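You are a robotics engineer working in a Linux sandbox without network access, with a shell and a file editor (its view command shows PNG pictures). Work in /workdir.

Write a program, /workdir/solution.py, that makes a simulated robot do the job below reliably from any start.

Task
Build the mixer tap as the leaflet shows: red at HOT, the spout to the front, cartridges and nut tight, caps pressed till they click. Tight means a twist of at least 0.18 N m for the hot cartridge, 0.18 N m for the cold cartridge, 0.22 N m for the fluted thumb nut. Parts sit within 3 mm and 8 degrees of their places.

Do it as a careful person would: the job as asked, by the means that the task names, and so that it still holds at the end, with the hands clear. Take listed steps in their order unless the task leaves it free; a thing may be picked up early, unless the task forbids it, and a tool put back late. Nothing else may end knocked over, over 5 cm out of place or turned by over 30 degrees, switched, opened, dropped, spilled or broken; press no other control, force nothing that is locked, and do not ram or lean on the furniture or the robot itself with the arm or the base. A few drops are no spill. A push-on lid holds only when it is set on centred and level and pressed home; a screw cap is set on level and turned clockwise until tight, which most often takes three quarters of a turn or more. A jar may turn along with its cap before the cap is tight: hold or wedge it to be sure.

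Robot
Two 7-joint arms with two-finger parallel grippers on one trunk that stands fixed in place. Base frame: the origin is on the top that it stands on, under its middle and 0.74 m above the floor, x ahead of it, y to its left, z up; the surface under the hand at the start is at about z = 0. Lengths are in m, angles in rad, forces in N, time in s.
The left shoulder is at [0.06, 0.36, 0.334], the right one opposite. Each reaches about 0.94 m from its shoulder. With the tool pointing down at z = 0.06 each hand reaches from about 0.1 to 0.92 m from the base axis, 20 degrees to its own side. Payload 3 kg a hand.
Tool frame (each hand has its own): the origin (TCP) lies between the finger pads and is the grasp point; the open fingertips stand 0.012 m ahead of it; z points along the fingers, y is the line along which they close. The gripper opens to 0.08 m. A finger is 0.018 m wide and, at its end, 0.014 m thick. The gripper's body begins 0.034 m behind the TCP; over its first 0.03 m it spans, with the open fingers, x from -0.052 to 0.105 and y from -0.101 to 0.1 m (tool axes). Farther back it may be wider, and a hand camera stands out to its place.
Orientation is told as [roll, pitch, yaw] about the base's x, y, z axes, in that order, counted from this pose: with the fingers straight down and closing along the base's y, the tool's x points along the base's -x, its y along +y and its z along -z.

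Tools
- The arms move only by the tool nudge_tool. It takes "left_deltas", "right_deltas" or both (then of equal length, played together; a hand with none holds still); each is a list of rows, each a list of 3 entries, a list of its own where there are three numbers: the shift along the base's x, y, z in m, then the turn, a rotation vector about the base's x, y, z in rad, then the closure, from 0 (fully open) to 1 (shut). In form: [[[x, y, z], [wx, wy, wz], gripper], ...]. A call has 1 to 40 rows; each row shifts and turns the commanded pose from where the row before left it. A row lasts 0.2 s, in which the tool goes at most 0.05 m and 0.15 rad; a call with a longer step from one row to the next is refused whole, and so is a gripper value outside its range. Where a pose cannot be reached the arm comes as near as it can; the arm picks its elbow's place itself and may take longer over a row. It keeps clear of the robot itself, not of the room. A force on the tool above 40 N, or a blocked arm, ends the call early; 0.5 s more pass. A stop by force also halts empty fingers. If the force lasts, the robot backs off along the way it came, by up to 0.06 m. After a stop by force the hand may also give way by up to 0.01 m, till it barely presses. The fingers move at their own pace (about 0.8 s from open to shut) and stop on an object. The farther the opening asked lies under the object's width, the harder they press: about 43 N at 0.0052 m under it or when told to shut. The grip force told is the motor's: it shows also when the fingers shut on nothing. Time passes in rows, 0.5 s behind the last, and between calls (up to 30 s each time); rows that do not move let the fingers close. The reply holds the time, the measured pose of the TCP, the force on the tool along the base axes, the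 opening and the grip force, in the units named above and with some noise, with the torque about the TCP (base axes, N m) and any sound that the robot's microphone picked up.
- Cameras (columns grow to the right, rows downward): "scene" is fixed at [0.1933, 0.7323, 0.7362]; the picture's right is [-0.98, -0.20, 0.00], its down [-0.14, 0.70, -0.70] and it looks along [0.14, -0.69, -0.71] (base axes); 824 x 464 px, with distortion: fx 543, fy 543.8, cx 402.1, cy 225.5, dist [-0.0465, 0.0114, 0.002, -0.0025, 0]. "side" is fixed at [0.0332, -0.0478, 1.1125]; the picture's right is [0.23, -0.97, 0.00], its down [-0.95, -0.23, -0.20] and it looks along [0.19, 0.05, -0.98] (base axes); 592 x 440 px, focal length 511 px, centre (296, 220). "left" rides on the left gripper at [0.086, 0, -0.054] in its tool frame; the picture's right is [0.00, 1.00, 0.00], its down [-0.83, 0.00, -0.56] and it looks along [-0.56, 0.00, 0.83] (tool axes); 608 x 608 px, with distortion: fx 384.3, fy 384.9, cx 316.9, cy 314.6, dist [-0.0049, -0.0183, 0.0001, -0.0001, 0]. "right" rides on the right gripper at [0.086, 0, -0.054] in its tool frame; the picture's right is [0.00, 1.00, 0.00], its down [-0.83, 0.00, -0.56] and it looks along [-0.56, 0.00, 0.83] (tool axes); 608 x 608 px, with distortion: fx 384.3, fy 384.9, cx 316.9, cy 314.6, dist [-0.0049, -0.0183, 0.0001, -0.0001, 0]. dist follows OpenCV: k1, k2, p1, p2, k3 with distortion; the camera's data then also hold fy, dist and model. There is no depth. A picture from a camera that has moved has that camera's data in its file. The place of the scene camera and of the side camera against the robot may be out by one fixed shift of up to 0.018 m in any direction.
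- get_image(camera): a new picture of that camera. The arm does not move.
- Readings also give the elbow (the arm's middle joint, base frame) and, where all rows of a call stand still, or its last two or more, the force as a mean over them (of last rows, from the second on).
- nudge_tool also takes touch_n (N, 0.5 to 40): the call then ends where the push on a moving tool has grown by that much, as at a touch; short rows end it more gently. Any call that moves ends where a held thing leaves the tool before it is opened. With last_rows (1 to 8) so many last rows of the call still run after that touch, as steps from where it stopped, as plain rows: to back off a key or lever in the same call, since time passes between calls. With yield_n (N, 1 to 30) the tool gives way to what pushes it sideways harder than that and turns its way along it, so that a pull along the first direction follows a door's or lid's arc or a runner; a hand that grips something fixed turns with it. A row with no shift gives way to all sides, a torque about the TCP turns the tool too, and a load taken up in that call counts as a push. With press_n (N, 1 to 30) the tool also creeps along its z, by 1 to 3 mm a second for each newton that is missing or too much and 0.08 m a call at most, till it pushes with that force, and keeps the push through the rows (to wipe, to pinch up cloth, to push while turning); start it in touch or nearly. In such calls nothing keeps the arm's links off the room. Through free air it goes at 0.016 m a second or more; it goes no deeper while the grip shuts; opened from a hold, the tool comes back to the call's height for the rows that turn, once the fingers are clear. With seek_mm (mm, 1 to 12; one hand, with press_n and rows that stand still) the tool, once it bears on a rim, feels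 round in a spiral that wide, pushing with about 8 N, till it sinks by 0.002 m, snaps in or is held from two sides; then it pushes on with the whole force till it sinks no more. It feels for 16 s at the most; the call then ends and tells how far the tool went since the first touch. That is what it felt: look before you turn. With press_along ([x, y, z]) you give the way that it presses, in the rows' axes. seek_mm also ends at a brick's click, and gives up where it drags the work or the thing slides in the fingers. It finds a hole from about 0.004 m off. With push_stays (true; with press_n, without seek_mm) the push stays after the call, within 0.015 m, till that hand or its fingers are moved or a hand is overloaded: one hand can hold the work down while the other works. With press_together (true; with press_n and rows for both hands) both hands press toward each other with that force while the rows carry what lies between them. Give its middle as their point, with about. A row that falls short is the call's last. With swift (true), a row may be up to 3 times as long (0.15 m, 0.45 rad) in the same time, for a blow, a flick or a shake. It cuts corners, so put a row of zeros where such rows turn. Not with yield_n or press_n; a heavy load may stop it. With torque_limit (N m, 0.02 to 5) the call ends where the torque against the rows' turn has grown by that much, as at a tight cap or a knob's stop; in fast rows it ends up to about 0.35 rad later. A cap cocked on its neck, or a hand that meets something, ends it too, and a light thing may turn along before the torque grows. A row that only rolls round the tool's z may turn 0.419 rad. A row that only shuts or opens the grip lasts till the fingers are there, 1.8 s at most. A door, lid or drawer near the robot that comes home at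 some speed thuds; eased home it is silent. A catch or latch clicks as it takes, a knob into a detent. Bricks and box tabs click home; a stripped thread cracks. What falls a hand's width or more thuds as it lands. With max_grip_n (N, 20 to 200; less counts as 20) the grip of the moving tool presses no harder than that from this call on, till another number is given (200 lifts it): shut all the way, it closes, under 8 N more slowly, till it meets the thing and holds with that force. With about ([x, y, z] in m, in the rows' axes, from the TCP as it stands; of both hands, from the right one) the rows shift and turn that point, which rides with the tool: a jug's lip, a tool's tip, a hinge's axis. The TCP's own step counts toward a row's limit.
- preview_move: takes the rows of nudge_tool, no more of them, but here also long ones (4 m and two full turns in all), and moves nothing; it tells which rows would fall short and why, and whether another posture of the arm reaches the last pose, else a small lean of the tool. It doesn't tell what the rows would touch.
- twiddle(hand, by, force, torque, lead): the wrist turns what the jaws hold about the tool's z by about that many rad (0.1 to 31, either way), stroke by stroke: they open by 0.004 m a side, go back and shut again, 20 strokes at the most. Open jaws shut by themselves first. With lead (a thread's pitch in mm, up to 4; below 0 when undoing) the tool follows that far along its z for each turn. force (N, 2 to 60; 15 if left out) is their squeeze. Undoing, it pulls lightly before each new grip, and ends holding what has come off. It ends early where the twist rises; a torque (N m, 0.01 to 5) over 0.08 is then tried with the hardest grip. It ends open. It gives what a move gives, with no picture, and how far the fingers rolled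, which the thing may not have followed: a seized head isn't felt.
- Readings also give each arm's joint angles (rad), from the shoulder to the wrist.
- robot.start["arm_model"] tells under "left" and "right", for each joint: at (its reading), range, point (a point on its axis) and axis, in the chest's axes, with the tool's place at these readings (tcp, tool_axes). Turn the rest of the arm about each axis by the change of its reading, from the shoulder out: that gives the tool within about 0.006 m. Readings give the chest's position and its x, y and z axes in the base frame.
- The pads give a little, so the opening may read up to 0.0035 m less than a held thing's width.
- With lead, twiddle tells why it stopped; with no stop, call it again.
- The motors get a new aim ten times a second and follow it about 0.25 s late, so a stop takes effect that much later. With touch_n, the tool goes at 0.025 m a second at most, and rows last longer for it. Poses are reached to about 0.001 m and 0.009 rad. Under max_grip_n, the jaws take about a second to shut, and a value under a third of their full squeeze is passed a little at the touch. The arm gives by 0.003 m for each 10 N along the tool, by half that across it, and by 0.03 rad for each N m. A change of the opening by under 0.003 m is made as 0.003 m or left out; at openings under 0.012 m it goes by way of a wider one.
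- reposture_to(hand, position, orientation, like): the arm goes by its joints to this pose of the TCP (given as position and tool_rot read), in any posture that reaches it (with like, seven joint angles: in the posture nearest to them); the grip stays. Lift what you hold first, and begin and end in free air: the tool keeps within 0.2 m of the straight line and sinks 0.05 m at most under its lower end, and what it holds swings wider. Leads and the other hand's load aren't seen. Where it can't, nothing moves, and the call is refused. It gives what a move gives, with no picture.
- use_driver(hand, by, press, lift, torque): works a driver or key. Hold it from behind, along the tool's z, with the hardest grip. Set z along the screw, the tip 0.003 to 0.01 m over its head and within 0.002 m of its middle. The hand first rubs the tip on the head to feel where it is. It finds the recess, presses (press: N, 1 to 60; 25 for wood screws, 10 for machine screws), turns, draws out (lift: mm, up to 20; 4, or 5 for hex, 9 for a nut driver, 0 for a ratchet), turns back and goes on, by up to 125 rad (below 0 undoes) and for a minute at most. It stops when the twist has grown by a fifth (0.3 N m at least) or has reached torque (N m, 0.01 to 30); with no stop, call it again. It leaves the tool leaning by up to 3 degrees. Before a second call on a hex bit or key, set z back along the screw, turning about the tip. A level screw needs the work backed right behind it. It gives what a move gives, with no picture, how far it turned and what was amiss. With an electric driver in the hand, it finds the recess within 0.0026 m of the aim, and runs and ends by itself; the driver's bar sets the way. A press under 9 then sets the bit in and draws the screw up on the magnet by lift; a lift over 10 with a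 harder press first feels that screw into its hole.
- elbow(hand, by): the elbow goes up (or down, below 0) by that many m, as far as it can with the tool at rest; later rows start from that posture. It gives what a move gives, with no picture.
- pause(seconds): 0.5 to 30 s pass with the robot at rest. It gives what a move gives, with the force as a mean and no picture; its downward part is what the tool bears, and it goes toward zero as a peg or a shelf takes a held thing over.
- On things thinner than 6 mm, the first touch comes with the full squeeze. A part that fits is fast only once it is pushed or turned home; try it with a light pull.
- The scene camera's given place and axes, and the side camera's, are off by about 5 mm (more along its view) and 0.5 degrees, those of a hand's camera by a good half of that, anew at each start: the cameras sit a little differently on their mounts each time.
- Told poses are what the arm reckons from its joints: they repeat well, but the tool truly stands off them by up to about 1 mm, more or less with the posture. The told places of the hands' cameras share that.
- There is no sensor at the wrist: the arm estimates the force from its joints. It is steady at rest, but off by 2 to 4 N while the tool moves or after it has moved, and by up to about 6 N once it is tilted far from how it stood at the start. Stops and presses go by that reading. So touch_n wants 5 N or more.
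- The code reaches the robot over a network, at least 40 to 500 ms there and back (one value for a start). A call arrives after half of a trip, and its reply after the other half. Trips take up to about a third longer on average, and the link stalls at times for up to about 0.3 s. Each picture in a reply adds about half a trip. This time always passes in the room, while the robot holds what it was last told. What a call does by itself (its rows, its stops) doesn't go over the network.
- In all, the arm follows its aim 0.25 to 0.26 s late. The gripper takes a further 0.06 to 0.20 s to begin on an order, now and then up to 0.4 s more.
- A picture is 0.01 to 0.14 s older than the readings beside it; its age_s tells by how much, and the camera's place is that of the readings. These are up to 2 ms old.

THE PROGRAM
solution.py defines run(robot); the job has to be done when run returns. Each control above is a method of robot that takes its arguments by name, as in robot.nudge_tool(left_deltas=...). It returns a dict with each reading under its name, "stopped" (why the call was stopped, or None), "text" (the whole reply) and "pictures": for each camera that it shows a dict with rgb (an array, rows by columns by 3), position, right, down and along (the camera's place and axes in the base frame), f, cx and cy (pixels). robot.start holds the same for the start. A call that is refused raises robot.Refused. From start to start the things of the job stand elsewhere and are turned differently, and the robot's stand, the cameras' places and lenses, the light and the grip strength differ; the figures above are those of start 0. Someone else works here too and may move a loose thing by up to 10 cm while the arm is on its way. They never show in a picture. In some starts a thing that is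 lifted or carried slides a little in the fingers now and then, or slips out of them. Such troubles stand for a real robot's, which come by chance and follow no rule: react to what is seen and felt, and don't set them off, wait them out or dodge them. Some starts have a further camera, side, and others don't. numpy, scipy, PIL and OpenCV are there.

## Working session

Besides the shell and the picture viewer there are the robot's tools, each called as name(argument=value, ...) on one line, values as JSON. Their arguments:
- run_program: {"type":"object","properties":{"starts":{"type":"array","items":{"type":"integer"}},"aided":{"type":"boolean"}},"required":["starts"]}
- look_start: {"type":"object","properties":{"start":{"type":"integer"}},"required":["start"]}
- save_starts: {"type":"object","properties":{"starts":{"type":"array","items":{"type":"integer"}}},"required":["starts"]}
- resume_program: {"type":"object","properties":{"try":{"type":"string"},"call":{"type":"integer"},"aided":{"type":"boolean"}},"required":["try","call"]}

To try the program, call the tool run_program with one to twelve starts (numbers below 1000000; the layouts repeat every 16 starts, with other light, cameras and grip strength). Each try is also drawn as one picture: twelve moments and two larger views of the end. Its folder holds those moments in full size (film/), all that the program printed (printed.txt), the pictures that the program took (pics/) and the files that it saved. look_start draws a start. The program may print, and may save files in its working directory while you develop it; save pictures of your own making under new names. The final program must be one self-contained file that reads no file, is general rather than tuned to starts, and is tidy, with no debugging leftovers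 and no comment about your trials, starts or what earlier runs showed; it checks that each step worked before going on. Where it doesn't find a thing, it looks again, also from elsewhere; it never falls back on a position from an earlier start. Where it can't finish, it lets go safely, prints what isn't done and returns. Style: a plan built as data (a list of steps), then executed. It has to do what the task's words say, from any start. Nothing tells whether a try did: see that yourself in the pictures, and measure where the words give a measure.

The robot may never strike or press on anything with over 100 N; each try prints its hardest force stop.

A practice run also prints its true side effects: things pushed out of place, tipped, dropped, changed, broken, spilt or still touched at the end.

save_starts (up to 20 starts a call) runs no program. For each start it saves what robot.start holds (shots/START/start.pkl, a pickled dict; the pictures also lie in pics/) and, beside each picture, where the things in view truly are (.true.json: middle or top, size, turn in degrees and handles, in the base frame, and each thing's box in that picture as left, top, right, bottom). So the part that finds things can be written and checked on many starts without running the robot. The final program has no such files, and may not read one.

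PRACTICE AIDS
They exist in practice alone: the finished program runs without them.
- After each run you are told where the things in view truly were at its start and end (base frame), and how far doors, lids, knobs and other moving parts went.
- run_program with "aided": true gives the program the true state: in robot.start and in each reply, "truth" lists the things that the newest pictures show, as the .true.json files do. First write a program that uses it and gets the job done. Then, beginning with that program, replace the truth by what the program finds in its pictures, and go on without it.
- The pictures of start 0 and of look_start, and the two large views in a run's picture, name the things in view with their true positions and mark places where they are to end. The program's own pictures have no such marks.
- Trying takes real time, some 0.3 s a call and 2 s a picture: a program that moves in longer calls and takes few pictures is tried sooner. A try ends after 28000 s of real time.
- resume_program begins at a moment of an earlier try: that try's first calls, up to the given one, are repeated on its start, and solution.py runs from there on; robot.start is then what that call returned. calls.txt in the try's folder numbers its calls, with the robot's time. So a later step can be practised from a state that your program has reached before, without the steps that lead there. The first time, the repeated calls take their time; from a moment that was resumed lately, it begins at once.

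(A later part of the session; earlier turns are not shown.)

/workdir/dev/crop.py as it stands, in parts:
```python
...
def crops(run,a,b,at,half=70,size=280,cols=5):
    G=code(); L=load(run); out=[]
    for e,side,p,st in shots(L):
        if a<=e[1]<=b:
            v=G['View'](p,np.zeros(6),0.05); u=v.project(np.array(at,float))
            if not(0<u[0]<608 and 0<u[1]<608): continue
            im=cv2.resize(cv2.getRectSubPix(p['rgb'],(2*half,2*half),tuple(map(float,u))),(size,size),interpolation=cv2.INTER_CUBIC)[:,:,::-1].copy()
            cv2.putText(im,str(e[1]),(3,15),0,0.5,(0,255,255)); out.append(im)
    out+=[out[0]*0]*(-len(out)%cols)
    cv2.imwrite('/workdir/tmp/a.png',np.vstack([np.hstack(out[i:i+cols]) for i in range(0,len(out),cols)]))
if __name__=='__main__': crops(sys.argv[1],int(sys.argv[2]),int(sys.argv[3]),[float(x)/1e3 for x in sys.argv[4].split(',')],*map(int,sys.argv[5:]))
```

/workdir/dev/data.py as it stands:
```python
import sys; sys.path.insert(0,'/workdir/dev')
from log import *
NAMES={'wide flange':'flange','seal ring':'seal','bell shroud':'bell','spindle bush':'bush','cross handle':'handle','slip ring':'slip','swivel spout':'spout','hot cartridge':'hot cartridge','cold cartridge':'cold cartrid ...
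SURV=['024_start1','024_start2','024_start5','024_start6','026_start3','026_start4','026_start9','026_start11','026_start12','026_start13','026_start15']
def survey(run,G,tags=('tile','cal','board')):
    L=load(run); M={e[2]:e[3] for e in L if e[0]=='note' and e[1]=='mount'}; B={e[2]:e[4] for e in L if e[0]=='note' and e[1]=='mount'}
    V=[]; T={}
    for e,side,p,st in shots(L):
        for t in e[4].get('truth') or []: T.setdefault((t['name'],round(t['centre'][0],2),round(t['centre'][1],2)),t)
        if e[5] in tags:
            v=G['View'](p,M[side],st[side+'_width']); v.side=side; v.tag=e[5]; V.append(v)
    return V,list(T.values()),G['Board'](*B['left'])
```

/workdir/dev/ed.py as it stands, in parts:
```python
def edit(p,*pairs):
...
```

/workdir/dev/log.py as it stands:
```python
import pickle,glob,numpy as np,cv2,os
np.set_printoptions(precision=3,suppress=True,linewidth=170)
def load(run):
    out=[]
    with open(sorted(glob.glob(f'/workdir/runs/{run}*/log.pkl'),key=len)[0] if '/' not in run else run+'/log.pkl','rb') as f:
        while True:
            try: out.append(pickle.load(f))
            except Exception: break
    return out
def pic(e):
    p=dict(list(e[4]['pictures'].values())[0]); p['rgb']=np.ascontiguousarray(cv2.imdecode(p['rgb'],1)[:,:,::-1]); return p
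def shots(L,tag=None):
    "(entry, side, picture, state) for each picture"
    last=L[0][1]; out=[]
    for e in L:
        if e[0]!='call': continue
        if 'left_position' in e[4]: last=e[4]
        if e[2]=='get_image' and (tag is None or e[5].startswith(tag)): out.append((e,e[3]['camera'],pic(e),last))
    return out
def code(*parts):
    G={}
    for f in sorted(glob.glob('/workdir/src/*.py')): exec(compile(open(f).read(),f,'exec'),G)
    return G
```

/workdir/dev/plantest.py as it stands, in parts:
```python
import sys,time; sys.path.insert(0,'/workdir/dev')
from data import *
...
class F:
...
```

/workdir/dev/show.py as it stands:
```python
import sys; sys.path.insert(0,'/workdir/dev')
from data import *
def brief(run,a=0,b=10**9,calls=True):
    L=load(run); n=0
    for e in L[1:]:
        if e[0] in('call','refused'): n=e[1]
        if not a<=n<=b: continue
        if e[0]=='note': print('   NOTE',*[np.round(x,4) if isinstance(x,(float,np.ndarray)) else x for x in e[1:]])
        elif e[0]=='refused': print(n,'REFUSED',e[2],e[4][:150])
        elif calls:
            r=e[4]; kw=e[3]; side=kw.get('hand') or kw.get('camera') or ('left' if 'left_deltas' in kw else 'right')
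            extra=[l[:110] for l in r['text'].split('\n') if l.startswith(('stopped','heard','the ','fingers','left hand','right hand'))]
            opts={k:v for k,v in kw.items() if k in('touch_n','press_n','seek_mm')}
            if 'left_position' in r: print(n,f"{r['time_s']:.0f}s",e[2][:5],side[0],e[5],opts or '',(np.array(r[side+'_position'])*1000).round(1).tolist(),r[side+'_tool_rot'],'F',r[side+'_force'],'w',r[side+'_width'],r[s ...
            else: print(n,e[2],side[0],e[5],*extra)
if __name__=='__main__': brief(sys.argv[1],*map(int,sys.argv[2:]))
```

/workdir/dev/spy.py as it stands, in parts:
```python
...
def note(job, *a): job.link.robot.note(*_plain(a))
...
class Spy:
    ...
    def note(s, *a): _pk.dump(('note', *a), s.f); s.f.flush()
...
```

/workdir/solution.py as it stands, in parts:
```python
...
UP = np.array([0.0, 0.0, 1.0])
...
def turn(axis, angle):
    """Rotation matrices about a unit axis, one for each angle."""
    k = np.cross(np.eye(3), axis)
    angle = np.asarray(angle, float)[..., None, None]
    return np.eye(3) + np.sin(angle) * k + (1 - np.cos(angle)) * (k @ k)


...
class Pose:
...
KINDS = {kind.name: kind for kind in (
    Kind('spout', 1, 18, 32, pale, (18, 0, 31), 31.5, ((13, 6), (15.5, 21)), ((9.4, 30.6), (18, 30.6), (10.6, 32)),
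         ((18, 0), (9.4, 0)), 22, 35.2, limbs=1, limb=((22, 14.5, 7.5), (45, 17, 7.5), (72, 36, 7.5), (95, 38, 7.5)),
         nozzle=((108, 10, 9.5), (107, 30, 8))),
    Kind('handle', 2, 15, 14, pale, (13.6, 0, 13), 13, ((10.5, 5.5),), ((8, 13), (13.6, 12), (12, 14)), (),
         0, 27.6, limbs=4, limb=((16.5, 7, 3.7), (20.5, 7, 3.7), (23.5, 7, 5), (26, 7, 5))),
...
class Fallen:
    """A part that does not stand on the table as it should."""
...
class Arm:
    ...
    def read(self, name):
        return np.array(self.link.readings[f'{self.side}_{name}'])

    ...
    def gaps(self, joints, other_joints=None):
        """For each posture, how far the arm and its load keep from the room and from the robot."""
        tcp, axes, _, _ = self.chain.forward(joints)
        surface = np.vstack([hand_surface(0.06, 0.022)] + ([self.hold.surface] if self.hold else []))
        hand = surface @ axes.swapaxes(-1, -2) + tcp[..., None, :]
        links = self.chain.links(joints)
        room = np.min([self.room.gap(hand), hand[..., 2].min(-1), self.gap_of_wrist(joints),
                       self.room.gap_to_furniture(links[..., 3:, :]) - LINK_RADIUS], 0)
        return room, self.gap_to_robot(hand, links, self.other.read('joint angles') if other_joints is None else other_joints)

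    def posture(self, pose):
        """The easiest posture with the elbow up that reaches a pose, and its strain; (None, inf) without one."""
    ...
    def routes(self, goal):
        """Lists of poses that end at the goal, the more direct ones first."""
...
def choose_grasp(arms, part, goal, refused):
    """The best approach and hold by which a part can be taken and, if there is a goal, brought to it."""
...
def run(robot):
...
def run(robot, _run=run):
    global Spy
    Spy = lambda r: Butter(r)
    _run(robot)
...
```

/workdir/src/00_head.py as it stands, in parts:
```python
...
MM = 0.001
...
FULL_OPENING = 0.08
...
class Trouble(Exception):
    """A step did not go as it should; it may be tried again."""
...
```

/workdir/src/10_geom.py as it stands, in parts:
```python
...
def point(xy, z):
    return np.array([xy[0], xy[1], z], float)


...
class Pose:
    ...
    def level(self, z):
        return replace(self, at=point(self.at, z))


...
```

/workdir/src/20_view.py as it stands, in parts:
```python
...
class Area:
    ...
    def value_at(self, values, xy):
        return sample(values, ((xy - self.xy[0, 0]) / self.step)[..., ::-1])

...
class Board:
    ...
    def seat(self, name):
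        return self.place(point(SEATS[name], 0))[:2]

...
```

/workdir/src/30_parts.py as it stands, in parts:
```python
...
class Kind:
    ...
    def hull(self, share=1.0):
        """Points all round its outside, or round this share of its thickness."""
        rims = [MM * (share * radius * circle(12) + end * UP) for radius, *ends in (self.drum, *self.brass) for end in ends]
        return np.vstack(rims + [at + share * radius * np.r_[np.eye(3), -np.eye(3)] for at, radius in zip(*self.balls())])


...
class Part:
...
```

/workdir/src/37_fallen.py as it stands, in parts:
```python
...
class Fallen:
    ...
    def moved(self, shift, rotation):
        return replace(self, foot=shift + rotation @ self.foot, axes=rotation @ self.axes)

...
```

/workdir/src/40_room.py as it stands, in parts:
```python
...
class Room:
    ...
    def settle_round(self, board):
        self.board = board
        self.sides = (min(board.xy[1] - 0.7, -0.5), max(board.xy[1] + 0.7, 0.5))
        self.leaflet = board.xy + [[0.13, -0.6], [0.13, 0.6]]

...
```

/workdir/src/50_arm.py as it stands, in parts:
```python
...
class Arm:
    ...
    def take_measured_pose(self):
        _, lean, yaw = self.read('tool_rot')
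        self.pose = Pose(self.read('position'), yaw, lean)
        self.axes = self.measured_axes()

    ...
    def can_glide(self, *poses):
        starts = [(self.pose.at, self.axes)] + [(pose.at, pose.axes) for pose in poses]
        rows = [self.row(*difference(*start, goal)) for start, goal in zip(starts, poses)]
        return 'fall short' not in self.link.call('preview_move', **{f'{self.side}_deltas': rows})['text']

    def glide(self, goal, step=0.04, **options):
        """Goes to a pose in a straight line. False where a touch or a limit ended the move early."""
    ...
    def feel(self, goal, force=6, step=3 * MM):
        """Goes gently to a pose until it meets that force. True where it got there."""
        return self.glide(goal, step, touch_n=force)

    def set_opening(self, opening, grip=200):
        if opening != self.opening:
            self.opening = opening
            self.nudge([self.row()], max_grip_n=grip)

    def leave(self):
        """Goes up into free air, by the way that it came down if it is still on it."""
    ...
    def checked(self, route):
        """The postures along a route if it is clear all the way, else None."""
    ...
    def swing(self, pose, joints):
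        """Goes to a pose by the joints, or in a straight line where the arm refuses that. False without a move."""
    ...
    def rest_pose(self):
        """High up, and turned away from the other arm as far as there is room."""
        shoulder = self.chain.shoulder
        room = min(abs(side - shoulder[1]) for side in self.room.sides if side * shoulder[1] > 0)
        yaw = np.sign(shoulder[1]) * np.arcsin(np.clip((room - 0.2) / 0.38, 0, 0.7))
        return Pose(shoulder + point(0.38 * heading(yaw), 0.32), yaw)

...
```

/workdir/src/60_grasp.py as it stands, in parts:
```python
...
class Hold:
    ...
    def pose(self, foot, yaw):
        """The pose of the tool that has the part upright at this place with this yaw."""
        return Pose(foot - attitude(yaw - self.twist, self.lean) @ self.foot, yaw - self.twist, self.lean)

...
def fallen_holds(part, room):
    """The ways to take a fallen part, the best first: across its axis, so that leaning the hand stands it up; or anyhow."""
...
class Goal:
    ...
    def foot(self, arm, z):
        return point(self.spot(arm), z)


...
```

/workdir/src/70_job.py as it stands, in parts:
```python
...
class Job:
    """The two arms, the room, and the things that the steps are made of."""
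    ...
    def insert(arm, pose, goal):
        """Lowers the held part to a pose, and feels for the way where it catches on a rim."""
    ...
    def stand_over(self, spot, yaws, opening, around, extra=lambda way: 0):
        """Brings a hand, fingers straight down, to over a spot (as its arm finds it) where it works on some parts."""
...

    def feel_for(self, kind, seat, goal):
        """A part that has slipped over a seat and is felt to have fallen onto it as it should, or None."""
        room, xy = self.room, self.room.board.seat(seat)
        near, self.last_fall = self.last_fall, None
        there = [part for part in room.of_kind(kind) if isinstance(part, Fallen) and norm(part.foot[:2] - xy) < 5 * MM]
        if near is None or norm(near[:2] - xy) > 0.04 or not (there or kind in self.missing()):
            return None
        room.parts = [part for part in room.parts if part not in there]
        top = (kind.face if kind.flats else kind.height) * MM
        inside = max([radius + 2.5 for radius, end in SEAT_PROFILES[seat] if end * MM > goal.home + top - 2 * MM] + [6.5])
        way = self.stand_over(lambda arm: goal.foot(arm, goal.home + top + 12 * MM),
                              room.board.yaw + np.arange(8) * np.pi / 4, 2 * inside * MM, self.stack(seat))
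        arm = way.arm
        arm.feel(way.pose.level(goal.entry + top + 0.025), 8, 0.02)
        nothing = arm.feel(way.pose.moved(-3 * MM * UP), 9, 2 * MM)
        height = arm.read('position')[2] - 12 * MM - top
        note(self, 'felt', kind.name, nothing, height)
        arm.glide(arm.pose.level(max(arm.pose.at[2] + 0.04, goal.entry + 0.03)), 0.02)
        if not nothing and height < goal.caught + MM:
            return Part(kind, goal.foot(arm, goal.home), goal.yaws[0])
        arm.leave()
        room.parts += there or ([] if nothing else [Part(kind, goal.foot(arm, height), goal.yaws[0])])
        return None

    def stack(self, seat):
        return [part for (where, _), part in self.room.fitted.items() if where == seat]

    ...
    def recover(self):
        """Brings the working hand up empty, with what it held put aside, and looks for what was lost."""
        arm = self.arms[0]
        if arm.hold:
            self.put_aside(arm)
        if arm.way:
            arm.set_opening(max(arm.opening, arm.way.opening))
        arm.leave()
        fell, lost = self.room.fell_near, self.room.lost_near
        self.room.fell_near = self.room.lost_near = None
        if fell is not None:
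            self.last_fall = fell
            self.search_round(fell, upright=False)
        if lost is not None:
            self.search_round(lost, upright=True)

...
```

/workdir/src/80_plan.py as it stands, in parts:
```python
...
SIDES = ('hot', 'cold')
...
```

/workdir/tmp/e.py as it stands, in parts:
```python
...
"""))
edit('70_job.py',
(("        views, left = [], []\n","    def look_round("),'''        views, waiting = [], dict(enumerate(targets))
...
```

```bash
cd /workdir; cat dev/spy.py; python - <<'E'
import sys; sys.path.insert(0,'dev')
from log import *
L=load('036_start2')
k=[i for i,e in enumerate(L) if e[0]=='call' and e[1]==213][0]
for e in L[k:]: print(str(e[:4])[:200], str(e[4])[:200] if e[0]=='refused' else '')
E
tail -12 runs/036_start2/calls.txt | cut -c1-300; cat runs/036_start2/printed.txt | tail
```

```text
import pickle as _pk, time as _time
def _plain(x):
    if hasattr(x, '__dataclass_fields__'):
        return x.name if isinstance(x, Kind) else {k: _plain(getattr(x, k)) for k in x.__dataclass_fields__}
    if isinstance(x, (list, tuple)): return [_plain(v) for v in x]
    return x.copy() if isinstance(x, np.ndarray) else x
def note(job, *a): job.link.robot.note(*_plain(a))
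def tag(job, t): job.link.robot.tag = t
class Spy:
    def __init__(s, robot):
        s.r = robot; s.start = robot.start; s.Refused = robot.Refused; s.tag = ''; s.n = 0; s.last = robot.start
        s.f = open('log.pkl', 'wb'); s.t0 = _time.time()
        _pk.dump(('start', {k: v for k, v in robot.start.items() if k != 'pictures'}), s.f)
    def note(s, *a): _pk.dump(('note', *a), s.f); s.f.flush()
    def close(s): s.f.flush(); print('real', round(_time.time() - s.t0), 'cpu', round(_time.process_time()))
    def __getattr__(s, name):
        def call(**kw):
            s.n += 1
            try: r = getattr(s.r, name)(**kw)
            except s.Refused as e:
                _pk.dump(('refused', s.n, name, kw, str(e)), s.f); raise
            d = dict(r)
            if d.get('pictures'):
                d['pictures'] = {c: {**p, 'rgb': cv2.imencode('.jpg', p['rgb'][:, :, ::-1], [cv2.IMWRITE_JPEG_QUALITY, 98, cv2.IMWRITE_JPEG_SAMPLING_FACTOR, cv2.IMWRITE_JPEG_SAMPLING_FACTOR_444])[1]} for c, p in d['pictures'].items()}
            if 'left_position' in r: s.last = r
            _pk.dump(('call', s.n, name, kw, d, s.tag, _time.time() - s.t0), s.f); s.f.flush()
            return r
        return call


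('call', 213, 'nudge_tool', {'left_deltas': [[[0.0, 0.0, 0.0], [0.0, 0.0, 0.0], 0.11250000000000082]], 'max_grip_n': 200}) 
('note', 'trouble', 'set the flange on the hot seat', 'the left arm finds no clear way') 
('note', 'step', 'set the flange on the hot seat') 
('note', 'plan', 'flange', 'left') 
('note', 'trouble', 'set the flange on the hot seat', 'the left arm finds no clear way') 
('note', 'step', 'set the flange on the hot seat') 
('note', 'plan', 'flange', 'left') 
('note', 'trouble', 'set the flange on the hot seat', 'the left arm finds no clear way') 
('note', 'step', 'set the flange on the hot seat') 
('note', 'plan', 'flange', 'left') 
('call', 214, 'nudge_tool', {'left_deltas': [[[0.0, 0.0, 0.0], [0.0, 0.0, 0.0], 0.11249999999999938]], 'max_grip_n': 200}) 
('note', 'trouble', 'set the flange on the hot seat', 'the left arm finds no clear way') 
202 438.1 s nudge_tool
203 439.8 s nudge_tool
204 440.5 s preview_move
205 446.4 s nudge_tool
206 448.1 s nudge_tool
207 449.5 s nudge_tool
208 451.6 s nudge_tool
209 453.0 s nudge_tool
210 454.0 s nudge_tool
211 455.1 s nudge_tool
212 456.6 s nudge_tool
213 460.8 s nudge_tool
While trying to set the flange on the hot seat: the flange slipped out of the right hand.
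While trying to set the flange on the hot seat: the flange slipped out of the left hand.
While trying to set the flange on the hot seat: the jaws did not close on the flange as they should.
While trying to set the flange on the hot seat: the jaws did not close on the flange as they should.
While trying to set the flange on the hot seat: the left arm finds no clear way.
While trying to set the flange on the hot seat: the left arm finds no clear way.
While trying to set the flange on the hot seat: the left arm finds no clear way.
While trying to set the flange on the hot seat: the left arm finds no clear way.
Not done from set the flange on the hot seat
real 357 cpu 48
```

```bash
cd /workdir; ls runs/036_start2 runs/036* | head -30; ls dev; grep -n "def survey" -A22 dev/data.py
```

```text
runs/036_start10:
calls.txt
film
film.png
log.pkl
pics
printed.txt
solution.py

runs/036_start12:
calls.txt
film
film.png
log.pkl
pics
printed.txt
solution.py

runs/036_start15:
calls.txt
film
film.png
log.pkl
pics
printed.txt
solution.py

runs/036_start2:
calls.txt
film
ba.py
base.py
cases.py
crop.py
data.py
drop_job.py
e1.py
e2.py
e3.py
e4.py
e5.py
e6.py
e7.py
e8.py
ed.py
edges.py
evalfall.py
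fake.py
falls.py
handfit.py
held.py
hough.py
inject.py
kin.py
lay.py
log.py
man.py
man2.py
mk.sh
mont.py
notes.py
planfall.py
plantest.py
probe_job.py
re1.py
resift.py
show.py
show.sh
sifts.py
slips.py
spy.py
st0.py
survey_job.py
trouble.py
truth.py
vis.py
visfall.py
5:def survey(run,G,tags=('tile','cal','board')):
6-    L=load(run); M={e[2]:e[3] for e in L if e[0]=='note' and e[1]=='mount'}; B={e[2]:e[4] for e in L if e[0]=='note' and e[1]=='mount'}
7-    V=[]; T={}
8-    for e,side,p,st in shots(L):
9-        for t in e[4].get('truth') or []: T.setdefault((t['name'],round(t['centre'][0],2),round(t['centre'][1],2)),t)
10-        if e[5] in tags:
11-            v=G['View'](p,M[side],st[side+'_width']); v.side=side; v.tag=e[5]; V.append(v)
12-    return V,list(T.values()),G['Board'](*B['left'])
```

```bash
cd /workdir; cat > dev/replay.py <<'E'
"replay(run, n): the job object as it stood when call n+1 was about to be made (or at the end)"
import sys,os,json; sys.path.insert(0,'/workdir/dev')
from log import *
class Stop(BaseException): pass
class Tape:
    class Refused(Exception): pass
    def __init__(s,run,n):
        s.L=load(run); s.start=dict(s.L[0][1]); s.calls=[e for e in s.L if e[0] in('call','refused')]; s.i=0; s.n=n
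        k=run.split('start')[1]
        for f in (f'/workdir/shots/{k}/start.pkl',):
            if os.path.exists(f): s.start['pictures']=pickle.load(open(f,'rb'))['pictures']
    def __getattr__(s,name):
        def call(**kw):
            if s.i>=len(s.calls) or s.calls[s.i][1]>s.n: raise Stop()
            e=s.calls[s.i]
            if e[2]!=name: print('DIVERGED at',e[1],e[2],name); raise Stop()
            s.i+=1
            if e[0]=='refused': raise s.Refused(e[4])
            r=dict(e[4])
            if r.get('pictures'): r['pictures']={c:pic(e) for c in r['pictures']}
            return r
        return call
def replay(run,n,file=None):
    G={}; cwd=os.getcwd(); os.chdir('/workdir/tmp')
    exec(compile(open(file or f'/workdir/runs/{run}/solution.py').read(),'sol','exec'),G)
    jobs=[]; C=G.get('_Job',G['Job']); init=C.__init__
    def grab(self,robot): jobs.append(self); init(self,robot)
    C.__init__=grab
    try: G['run'](Tape(run,n))
    except Stop: pass
    os.chdir(cwd); return jobs[0],G
E
cat > tmp/t4.py <<'E'
import sys; sys.path.insert(0,'/workdir/dev')
from replay import *
job,G=replay('036_start2',213); globals().update(G)
print(job.room.leaflet,job.room.sides)
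arm=[a for a in job.arms if a.side=='left'][0]
goal=Pose(np.array([.56,.502,.16]),4.712,0.0)
print(arm.pose,arm.read('joint angles'), arm.gaps(arm.read('joint angles')))
for route in arm.routes(goal):
    ps=[arm.read('joint angles')]+[arm.posture(p)[0] for p in route]
    if any(p is None for p in ps): print('none',[p is None for p in ps]); continue
    print([[ (float(round(g.min(),3)),int(g.argmin()),float(round(g[0],3)),float(round(g[-1],3))) for g in arm.gaps(np.linspace(s,e,25))] for s,e in zip(ps,ps[1:])])
E
OMP_NUM_THREADS=1 timeout 500 python tmp/t4.py
```

```text
While trying to set the flange on the hot seat: the flange slipped out of the right hand.
While trying to set the flange on the hot seat: the flange slipped out of the left hand.
DIVERGED at 92 nudge_tool reposture_to
[[ 0.595 -0.173]
 [ 0.607  0.245]] (np.float64(-0.7412000007927417), np.float64(0.6587999992072582))
Pose(at=array([0.527, 0.228, 0.135]), yaw=np.float64(-2.1382407658881775), lean=np.float64(0.05)) [ 0.274  0.161  0.007  2.461 -0.094  0.504 -1.773] (np.float64(0.04), np.float64(0.22600634212384657))
[[(0.04, 0, 0.04, 0.04), (0.226, 0, 0.226, 0.309)]]
[[(0.04, 0, 0.04, 0.04), (0.226, 0, 0.226, 0.254)], [(0.04, 0, 0.04, 0.04), (0.254, 0, 0.254, 0.309)]]
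[[(0.04, 0, 0.04, 0.04), (0.226, 0, 0.226, 0.227)], [(0.04, 0, 0.04, 0.04), (0.227, 0, 0.227, 0.309)]]
[[(0.04, 0, 0.04, 0.04), (0.202, 24, 0.226, 0.202)], [(0.04, 0, 0.04, 0.04), (0.202, 0, 0.202, 0.309)]]
[[(0.04, 0, 0.04, 0.04), (0.211, 19, 0.226, 0.212)], [(0.04, 0, 0.04, 0.04), (0.212, 0, 0.212, 0.254)], [(0.04, 0, 0.04, 0.04), (0.254, 0, 0.254, 0.309)]]
[[(0.04, 0, 0.04, 0.04), (0.211, 19, 0.226, 0.212)], [(0.04, 0, 0.04, 0.04), (0.202, 24, 0.212, 0.202)], [(0.04, 0, 0.04, 0.04), (0.202, 0, 0.202, 0.309)]]
[[(0.04, 0, 0.04, 0.04), (0.202, 24, 0.226, 0.202)], [(0.04, 0, 0.04, 0.04), (0.202, 0, 0.202, 0.254)], [(0.04, 0, 0.04, 0.04), (0.254, 0, 0.254, 0.309)]]
[[(0.04, 0, 0.04, 0.04), (0.211, 19, 0.226, 0.212)], [(0.04, 0, 0.04, 0.04), (0.202, 24, 0.212, 0.202)], [(0.04, 0, 0.04, 0.04), (0.202, 0, 0.202, 0.254)], [(0.04, 0, 0.04, 0.04), (0.254, 0, 0.254, 0.309)]]
[[(0.04, 0, 0.04, 0.04), (0.195, 24, 0.226, 0.195)], [(0.04, 0, 0.04, 0.04), (0.195, 0, 0.195, 0.309)]]
```

```bash
cd /workdir; cat > tmp/t4.py <<'E'
import sys; sys.path.insert(0,'/workdir/dev')
from replay import *
job,G=replay('036_start2',60); globals().update(G)
L=load('036_start2')
job.link.readings=[e for e in L if e[0]=='call' and e[1]==213][0][4]
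for a in job.arms: a.take_measured_pose(); a.hold=None
arm=[a for a in job.arms if a.side=='left'][0]
print([(p.kind.name,p.foot.round(2)) for p in job.room.parts])
goal=Pose(np.array([.56,.502,.16]),4.712,0.0)
print(arm.pose,arm.read('joint angles'), arm.gaps(arm.read('joint angles')), arm.other.pose, arm.other.rest_pose())
for route in arm.routes(goal):
    ps=[arm.read('joint angles')]+[arm.posture(p)[0] for p in route]
    if any(p is None for p in ps): print('none',[p is None for p in ps]); continue
    print(bool(arm.checked(route)),[[ (float(round(g.min(),3)),int(g.argmin()),float(round(g[0],3)),float(round(g[-1],3))) for g in arm.gaps(np.linspace(s,e,25))] for s,e in zip(ps,ps[1:])])
E
OMP_NUM_THREADS=1 timeout 500 python tmp/t4.py
```

```text
While trying to set the flange on the hot seat: the flange slipped out of the right hand.
[('slip ring', array([ 0.34, -0.42,  0.02])), ('seal', array([0.15, 0.22, 0.02])), ('slip ring', array([0.18, 0.12, 0.02])), ('hot cartridge', array([0.16, 0.17, 0.01])), ('handle', array([0.32, 0.32, 0.  ])), ('handle', array([ 0.42, -0.24,  0.  ])), ('seal', array([ 0.36, -0.32,  0.02])), ('spout', array([0.26, 0.02, 0.  ])), ('cold cartridge', array([ 0.35, -0.37,  0.01])), ('nut', array([ 0.28, -0.21,  0.  ])), ('bush', array([ 0.26, -0.38,  0.  ])), ('bell', array([0.38, 0.19, 0.  ])), ('blue cap', array([ 0.5 , -0.32,  0.  ])), ('bush', array([0.43, 0.37, 0.  ])), ('flange', array([ 0.04, -0.16,  0.  ])), ('bell', array([0.51, 0.02, 0.  ])), ('red cap', array([0.31, 0.17, 0.  ]))]
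Pose(at=array([0.56 , 0.488, 0.16 ]), yaw=np.float64(-1.564), lean=np.float64(1.152)) [ 1.386  1.265 -1.286  2.361  0.12   0.585 -1.442] (np.float64(0.04), np.float64(0.09925456628725493)) Pose(at=array([ 0.394, -0.541,  0.654]), yaw=np.float64(-0.492), lean=np.float64(0.002)) Pose(at=array([ 0.394, -0.541,  0.654]), yaw=np.float64(-0.49675919213758696), lean=0.0)
False [[(-0.045, 12, 0.04, 0.04), (0.099, 0, 0.099, 0.309)]]
False [[(-0.019, 11, 0.04, 0.04), (0.099, 0, 0.099, 0.277)], [(0.04, 0, 0.04, 0.04), (0.277, 0, 0.277, 0.309)]]
none [False, True, False]
False [[(0.009, 9, 0.04, 0.04), (0.099, 0, 0.099, 0.197)], [(0.04, 0, 0.04, 0.04), (0.197, 0, 0.197, 0.309)]]
True [[(0.04, 0, 0.04, 0.04), (0.099, 0, 0.099, 0.231)], [(0.04, 0, 0.04, 0.04), (0.231, 0, 0.231, 0.254)], [(0.04, 0, 0.04, 0.04), (0.254, 0, 0.254, 0.309)]]
True [[(0.04, 0, 0.04, 0.04), (0.099, 0, 0.099, 0.231)], [(0.04, 0, 0.04, 0.04), (0.197, 24, 0.231, 0.197)], [(0.04, 0, 0.04, 0.04), (0.197, 0, 0.197, 0.309)]]
False [[(0.009, 9, 0.04, 0.04), (0.099, 0, 0.099, 0.197)], [(0.04, 0, 0.04, 0.04), (0.197, 0, 0.197, 0.254)], [(0.04, 0, 0.04, 0.04), (0.254, 0, 0.254, 0.309)]]
True [[(0.04, 0, 0.04, 0.04), (0.099, 0, 0.099, 0.231)], [(0.04, 0, 0.04, 0.04), (0.197, 24, 0.231, 0.197)], [(0.04, 0, 0.04, 0.04), (0.197, 0, 0.197, 0.254)], [(0.04, 0, 0.04, 0.04), (0.254, 0, 0.254, 0.309)]]
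True [[(0.04, 8, 0.04, 0.04), (0.099, 0, 0.099, 0.195)], [(0.04, 0, 0.04, 0.04), (0.195, 0, 0.195, 0.309)]]
```

```bash
cd /workdir; cat >> tmp/t4.py <<'E'
print('---')
arm.pose=Pose(np.array([.5598,.4878,.16]),-np.pi/2,1.15)
fl=Fallen(KINDS['flange'],np.array([.56,.505,.0255]),turn(UP,-np.pi/2)@turn([0,1,0],np.pi/2)); job.room.parts.append(fl)
way,hold=choose_grasp(job.arms[::-1] if job.arms[0] is not arm else job.arms,fl,None,[]); print(way.pose,way.gate,way.arm.side)
for route in arm.routes(way.gate):
    ps=[arm.read('joint angles')]+[arm.posture(p)[0] for p in route]
    if any(p is None for p in ps): print('none',[p is None for p in ps]); continue
    print(bool(arm.checked(route)),[[ (float(round(g.min(),3)),int(g.argmin()),float(round(g[0],3)),float(round(g[-1],3))) for g in arm.gaps(np.linspace(s,e,25))] for s,e in zip(ps,ps[1:])])
E
OMP_NUM_THREADS=1 timeout 500 python tmp/t4.py | sed -n '/---/,$p'; grep -n "def travel" -A12 runs/036_start2/solution.py
```

```text
---
Pose(at=array([0.56 , 0.496, 0.026]), yaw=np.float64(-1.5707963267948966), lean=np.float64(1.05)) Pose(at=array([0.56 , 0.496, 0.16 ]), yaw=np.float64(-1.5707963267948966), lean=np.float64(1.05)) left
False [[(-0.023, 11, 0.04, 0.04), (0.099, 0, 0.099, 0.283)]]
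False [[(-0.013, 8, 0.04, 0.04), (0.099, 0, 0.099, 0.263)], [(0.04, 0, 0.04, 0.04), (0.263, 0, 0.263, 0.283)]]
False [[(-0.066, 10, 0.04, 0.04), (0.099, 0, 0.099, 0.266)], [(0.04, 0, 0.04, 0.04), (0.266, 0, 0.266, 0.283)]]
False [[(-0.011, 8, 0.04, 0.04), (0.099, 0, 0.099, 0.197)], [(0.04, 0, 0.04, 0.04), (0.197, 0, 0.197, 0.283)]]
none [False, False, True, False]
False [[(0.01, 8, 0.04, 0.04), (0.099, 0, 0.099, 0.232)], [(0.04, 0, 0.04, 0.04), (0.197, 24, 0.232, 0.197)], [(0.04, 0, 0.04, 0.04), (0.197, 0, 0.197, 0.283)]]
none [False, False, True, False]
none [False, False, False, True, False]
False [[(-0.0, 6, 0.04, 0.04), (0.099, 0, 0.099, 0.195)], [(0.04, 0, 0.04, 0.04), (0.195, 0, 0.195, 0.283)]]
1453:    def travel(self, goal):
1454-        """Goes through free air to a pose, by the first route that is clear and that the arm accepts."""
1455-        for attempt in range(4):
1456-            for route in list(self.routes(goal))[attempt:]:
1457-                postures = self.checked(route)
1458-                if postures and all(self.swing(*leg) for leg in zip(route, postures)):
1459-                    return
1460-                if postures:
1461-                    break
1462-        raise Trouble(f'the {self.side} arm finds no clear way')
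1463-
1464-    def swing(self, pose, joints):
1465-        """Goes to a pose by the joints, or in a straight line where the arm refuses that. False without a move."""
```

```bash
cd /workdir; python - <<'E'
import sys; sys.path.insert(0,'dev')
from ed import edit
edit('50_arm.py',(("""        for attempt in range(4):
            for route in list(self.routes(goal))[attempt:]:""","""        raise Trouble(f'the {self.side} arm finds no clear way')"""),
"""        for attempt in range(4):
            checked = ((route, self.checked(route)) for route in islice(self.routes(goal), attempt, None))
            legs = next((zip(route, postures) for route, postures in checked if postures), None)
            if legs and all(self.swing(*leg) for leg in legs):
                return
            higher = self.pose.moved(0.08 * UP)
            if not legs and not (higher.at[2] < 0.42 and self.can_glide(higher) and self.glide(higher)):
                break
"""))
E
cat dev/ed.py; grep -n "def travel" -A14 src/50_arm.py; for r in 036_start12 036_start5; do python dev/show.py $r 0 9999 | grep -A2 "NOTE sift seal" | grep "NOTE\|^ \[" | cut -c1-200| head -24; done; cat src/45_sift.py
```

```text
def edit(p,*pairs):
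    s=open('/workdir/src/'+p).read()
    for a,b in pairs:
        if isinstance(a,tuple):
            i=s.index(a[0]); j=s.index(a[1],i) if a[1] else len(s); s=s[:i]+b+s[j:]
        else:
            assert s.count(a)==1,(p,a,s.count(a)); s=s.replace(a,b)
    open('/workdir/src/'+p,'w').write(s)
238:    def travel(self, goal):
239-        """Goes through free air to a pose, by the first route that is clear and that the arm accepts."""
240-        for attempt in range(4):
241-            checked = ((route, self.checked(route)) for route in islice(self.routes(goal), attempt, None))
242-            legs = next((zip(route, postures) for route, postures in checked if postures), None)
243-            if legs and all(self.swing(*leg) for leg in legs):
244-                return
245-            higher = self.pose.moved(0.08 * UP)
246-            if not legs and not (higher.at[2] < 0.42 and self.can_glide(higher) and self.glide(higher)):
247-                break
248-        raise Trouble(f'the {self.side} arm finds no clear way')
249-
250-    def swing(self, pose, joints):
251-        """Goes to a pose by the joints, or in a straight line where the arm refuses that. False without a move."""
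252-        try:
   NOTE sift seal 1.1564 1.0465 [0.324 0.152 0.016] 0.0 [0.324 0.152 0.013] [[-0.217 -0.976  0.   ]
 [ 0.976 -0.217  0.   ]
 [ 0.     0.     1.   ]]
   NOTE sift seal 1.2582 1.1809 [0.336 0.049 0.015] 0.0 [0.336 0.049 0.012] [[-0.949  0.316  0.   ]
 [-0.316 -0.949  0.   ]
 [ 0.     0.     1.   ]]
# ---------------------------------------------------------------- finding a part that fell

class Ground:
    """How high the known things stand round a place: what a part that fell there may lie on."""

    def __init__(self, room, near, reach):
        self.area = area = Area(near[:2], reach, 1.5 * MM)
        self.heights = np.zeros(area.xy.shape[:2], np.float32)
        for *ends, radius, top in sorted(room.posts(), key=lambda solid: solid[5]):
            cells = np.rint((np.reshape(ends, (2, 2)) - area.xy[0, 0]) / area.step).astype(int)[:, ::-1].tolist()
            cv2.line(self.heights, *cells, float(top), int(2 * (radius - 2.5 * MM) / area.step))
        points = area.points(0.0)[..., None, :]
        self.open = (room.gap_to_furniture(points) > 0) & (gap_to_posts(points, trunk_posts(room.shoulders)) > 0)

    def clearance(self, kind, feet, axes):
        """For many poses of a part, how far it is above what is under it."""
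        core, hull = (kind.hull(share).astype(np.float32) @ axes.swapaxes(1, 2) + feet[:, None] for share in (0.75, 1))
        return np.minimum((core[..., 2] - self.area.value_at(self.heights, core[..., :2])).min(1), hull[..., 2].min(1))

    def tinted_places(self, views, kind):
        """The places round which all views that show them have much of a part's colour; the more, the less known."""
        size, shares = int(2 * kind.drum[0] * MM / self.area.step), []
        for view in views:
            pixels = view.project(self.area.points(self.heights + min(kind.drum[0], kind.height / 2) * MM))
            values, seen = sample(view.tinted(kind.tint), pixels), sample(view.unhidden, pixels)
            if seen.any():
                standing_out = contrast(kind, values, np.median(values[seen > 0])) > 0.7
                shares.append(np.where(seen > 0, cv2.blur(standing_out * seen, (size, size)), 2))
        least = np.min(shares + [np.full(self.heights.shape, 2)], 0)
        return self.area.xy[self.open & (least > 0.1) & (least < 2)]

    def strew(self, kind, places, random):
        """Middles and axes of a part as it might have come to rest at each place."""
        count = len(places)
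        tilts = random.choice([0, np.pi / 2, np.pi, np.nan], count, p=[0.15, 0.25, 0.05, 0.55])
        tilts = np.where(np.isnan(tilts), random.triangular(0, 0.4, np.pi, count), tilts) * random.choice([-1, 1], count)
        spins = random.normal(0, 0.2 if kind.limbs == 1 else np.pi, count)  # a long limb lies nearly level
        axes = Rotation.from_euler('zxz', np.c_[spins, tilts, random.uniform(-np.pi, np.pi, count)]).as_matrix()
        middles, axes = np.c_[places, np.zeros(count)].astype(np.float32), axes.astype(np.float32)
        middles[:, 2] -= self.clearance(kind, middles - apply(axes, kind.middle), axes)
        return middles, axes


def pose_score(views, kind, ground, blur, edges):
    """A function that tells how well poses of a part, by their middles and axes, fit the views and the ground."""
    blur *= np.clip(min(kind.drum[0], kind.height) / 4, 1.8, 5) * MM

    def score(middles, axes):
        feet, axes = (middles - apply(axes, kind.middle)).astype(np.float32), axes.astype(np.float32)
        clear = ground.clearance(kind, feet, axes) / MM
        sunk, upright = -clear - (12 if kind.brass else 2), axes[:, 2, 2]
        unlikely = 0.03 * np.clip(np.maximum(sunk, clear - 8), 0, 30) + 0.04 * (upright < -0.6)
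        unlikely += 0.15 * (kind.height < 0.5 * kind.radius) * (abs(upright) < 0.4)
        return 0.5 * colour_fit(views, kind, feet, axes, blur) + (edges and rim_fit(views, kind, feet, axes)) - unlikely
    return score


def locate(views, kind, ground):
    """The likeliest poses of a part that lies anyhow on the ground, the best first."""
    random = np.random.default_rng(len(views))
    places = ground.tinted_places(views, kind)
    if not len(places):
        return []
    strewn = [ground.strew(kind, random.choice(places, 5000), random) for _ in range(min(16, len(places) // 100 + 2))]
    middles, axes = (np.vstack(some) for some in zip(*strewn))
    middles, axes, _ = evolve(pose_score(views, kind, ground, 1, False), middles, axes,
                              [(200, 50, 3 * MM, 0.25), (90, 60, 2 * MM, 0.15)], 6, random)
    middles, axes, scores = evolve(pose_score(views, kind, ground, 0.7, True), middles, axes,
                                   [(40, 60, 1.5 * MM, 0.12), (20, 60, MM, 0.08), (4, 1, MM, 0)], 4, random)
    return [Fallen(kind, middle - some @ kind.middle, some, score) for middle, some, score in zip(middles, axes, scores)]


def level_fit(score, kind, middle, axes, bare):
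    """A part that stands or lies level with about this middle and these axes, where it scores best."""
    if bare:
        middle = point(middle, -((kind.hull() - kind.middle) @ axes[2]).min())
    shows_turn = bool(kind.limbs or abs(axes[2, 2]) < 0.5)
    best, value = search(lambda offsets: score(middle + offsets[:, :3], turn(UP, offsets[:, 3]) @ axes),
                         [3 * MM, 3 * MM, 4 * MM * (not bare), 0.05 * shows_turn], [MM, MM, MM, 0.05])
    axes = turn(UP, best[3]) @ axes
    return Fallen(kind, middle + best[:3] - axes @ kind.middle, axes, value)


def level_axes(kind, axes):
    """The attitudes near these axes in which a part rests on a level top."""
    if abs(axes[2, 2]) > 0.85:
        flips = (0, np.pi) if kind.under and kind.limbs != 1 and not kind.brass else (0,)
        return [turn(UP, bearing(axes[:, 0])) @ turn([1, 0, 0], flip) for flip in flips]
    rolls = abs(axes[2, 2]) < 0.25 and kind.height > kind.radius and not kind.limbs
    return [turn(UP, bearing(axes[:, 2])) @ turn([0, 1, 0], np.pi / 2)] * bool(rolls)


def inspect(views, guess, ground):
    """The pose of a part, fitted to close views, from a guess that may have it the wrong way round."""
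    kind, random = guess.kind, np.random.default_rng(len(views))
    middles, axes = ground.strew(kind, guess.middle[:2] + random.normal(0, 4 * MM, (8000, 2)), random)
    flipped = guess.axes @ Rotation.from_euler('zx', grid(np.arange(8) * np.pi / 4, [0, np.pi])).as_matrix()
    middles, axes = np.vstack([middles, np.tile(guess.middle, (16, 1))]), np.vstack([axes, flipped])
    middles, axes, _ = evolve(pose_score(views, kind, ground, 1, False), middles, axes, [(100, 50, 2 * MM, 0.15)], 1, random)
    rounds = [(50, 60, MM, 0.1), (24, 80, 0.7 * MM, 0.06), (10, 100, 0.4 * MM, 0.04), (4, 100, 0.2 * MM, 0.02), (1, 1, MM, 0)]
    score = pose_score(views, kind, ground, 0.6, True)
    (middle,), (axes,), (best,) = evolve(score, middles, axes, rounds, 1, random)
    if axes[2, 2] < 0 and not kind.under:
        axes = axes @ turn([1, 0, 0], np.pi)
    round_it = middle + (kind.hull(1.3 if abs(axes[2, 2]) > 0.85 else 1.0) - kind.middle) @ axes.T
    bare = not ground.area.value_at(ground.heights, round_it[:, :2]).any()
    fits = [level_fit(score, kind, middle, level, bare) for level in level_axes(kind, axes)]
    fits.append(Fallen(kind, middle - axes @ kind.middle, axes, best - (0.2 if bare else 0.04)))
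    return max(fits, key=lambda part: part.score)
```

```bash
cd /workdir; cat > tmp/t5.py <<'E'
import sys; sys.path.insert(0,'/workdir/dev')
from plantest import *
def room_for(run):
    L=load(run); f=F(); f.start=L[0][1]; job=Job(f)
    m=[e for e in L if e[0]=='note' and e[1]=='mount'][0]
    B=Board(np.array(m[4][0]),m[4][1]); job.room.settle_round(B); job.room.leaflet=B.xy+[[.23,-.2],[.23,.2]]
    for a in job.arms: a.board=B
    for s in SIDES: job.room.fitted[s,24]=Part(KINDS['flange'],point(B.seat(s),.024))
    return job,L
if __name__=='__main__':
  for run,at in (('036_start12',[.324,.152,.013]),('036_start5',[.336,.049,.012])):
    job,L=room_for(run); B=job.room.board
    print(B.xy,B.yaw,(np.array(at)-point(B.xy,0))@turn(UP,B.yaw))
    print([ (t['name'],t['centre']) for e in L if e[0]=='call' for t in (e[4].get('truth') or []) if 'eal' in t['name'] or 'ring' in t['name']][-3:])
    for dz in (0,.001,.002):
        p=Fallen(KINDS['seal'],np.array(at)+dz*UP,np.eye(3)); job.room.parts=[p]
        print(dz,[(round(c,1),po.at.round(3),round(po.yaw,2),round(po.lean,2)) for c,po,h in islice(fallen_holds(p,job.room),3)], choose_grasp(job.arms,p,None,[])[0] is not None)
E
OMP_NUM_THREADS=1 python tmp/t5.py
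```

```text
[0.37 0.27] 0.0012656869305310919 [-0.046 -0.118  0.013]
[('slip ring', [0.17, 0.489, 0.027]), ('seal ring', [0.323, 0.152, 0.017]), ('slip ring', [0.202, 0.016, 0.027])]
0 [(np.float64(12.7), array([0.321, 0.151, 0.024]), np.float64(3.4), np.float64(0.5)), (np.float64(12.8), array([0.319, 0.151, 0.023]), np.float64(3.4), np.float64(0.65)), (np.float64(12.9), array([0.318, 0.15 , 0.022]), np.float64(3.4), np.float64(0.8))] True
0.001 [(np.float64(1.3), array([0.324, 0.152, 0.027]), np.float64(0.0), np.float64(0.0)), (np.float64(1.3), array([0.324, 0.152, 0.027]), np.float64(1.05), np.float64(0.0)), (np.float64(1.3), array([0.324, 0.152, 0.027]), np.float64(3.14), np.float64(0.0))] True
0.002 [(np.float64(1.1), array([0.324, 0.152, 0.028]), np.float64(0.0), np.float64(0.0)), (np.float64(1.1), array([0.324, 0.152, 0.028]), np.float64(1.05), np.float64(0.0)), (np.float64(1.1), array([0.324, 0.152, 0.028]), np.float64(3.14), np.float64(0.0))] True
[0.369 0.17 ] -0.002279495160883569 [-0.032 -0.121  0.012]
[('slip ring', [0.197, 0.407, 0.027]), ('seal ring', [0.336, 0.049, 0.017]), ('slip ring', [0.235, -0.189, 0.027])]
0 [] False
0.001 [] False
0.002 [(np.float64(1.3), array([0.336, 0.049, 0.027]), np.float64(1.05), np.float64(0.0)), (np.float64(1.3), array([0.336, 0.049, 0.027]), np.float64(4.19), np.float64(0.0)), (np.float64(1.9), array([0.328, 0.049, 0.027]), np.float64(0.0), np.float64(0.0))] True
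```

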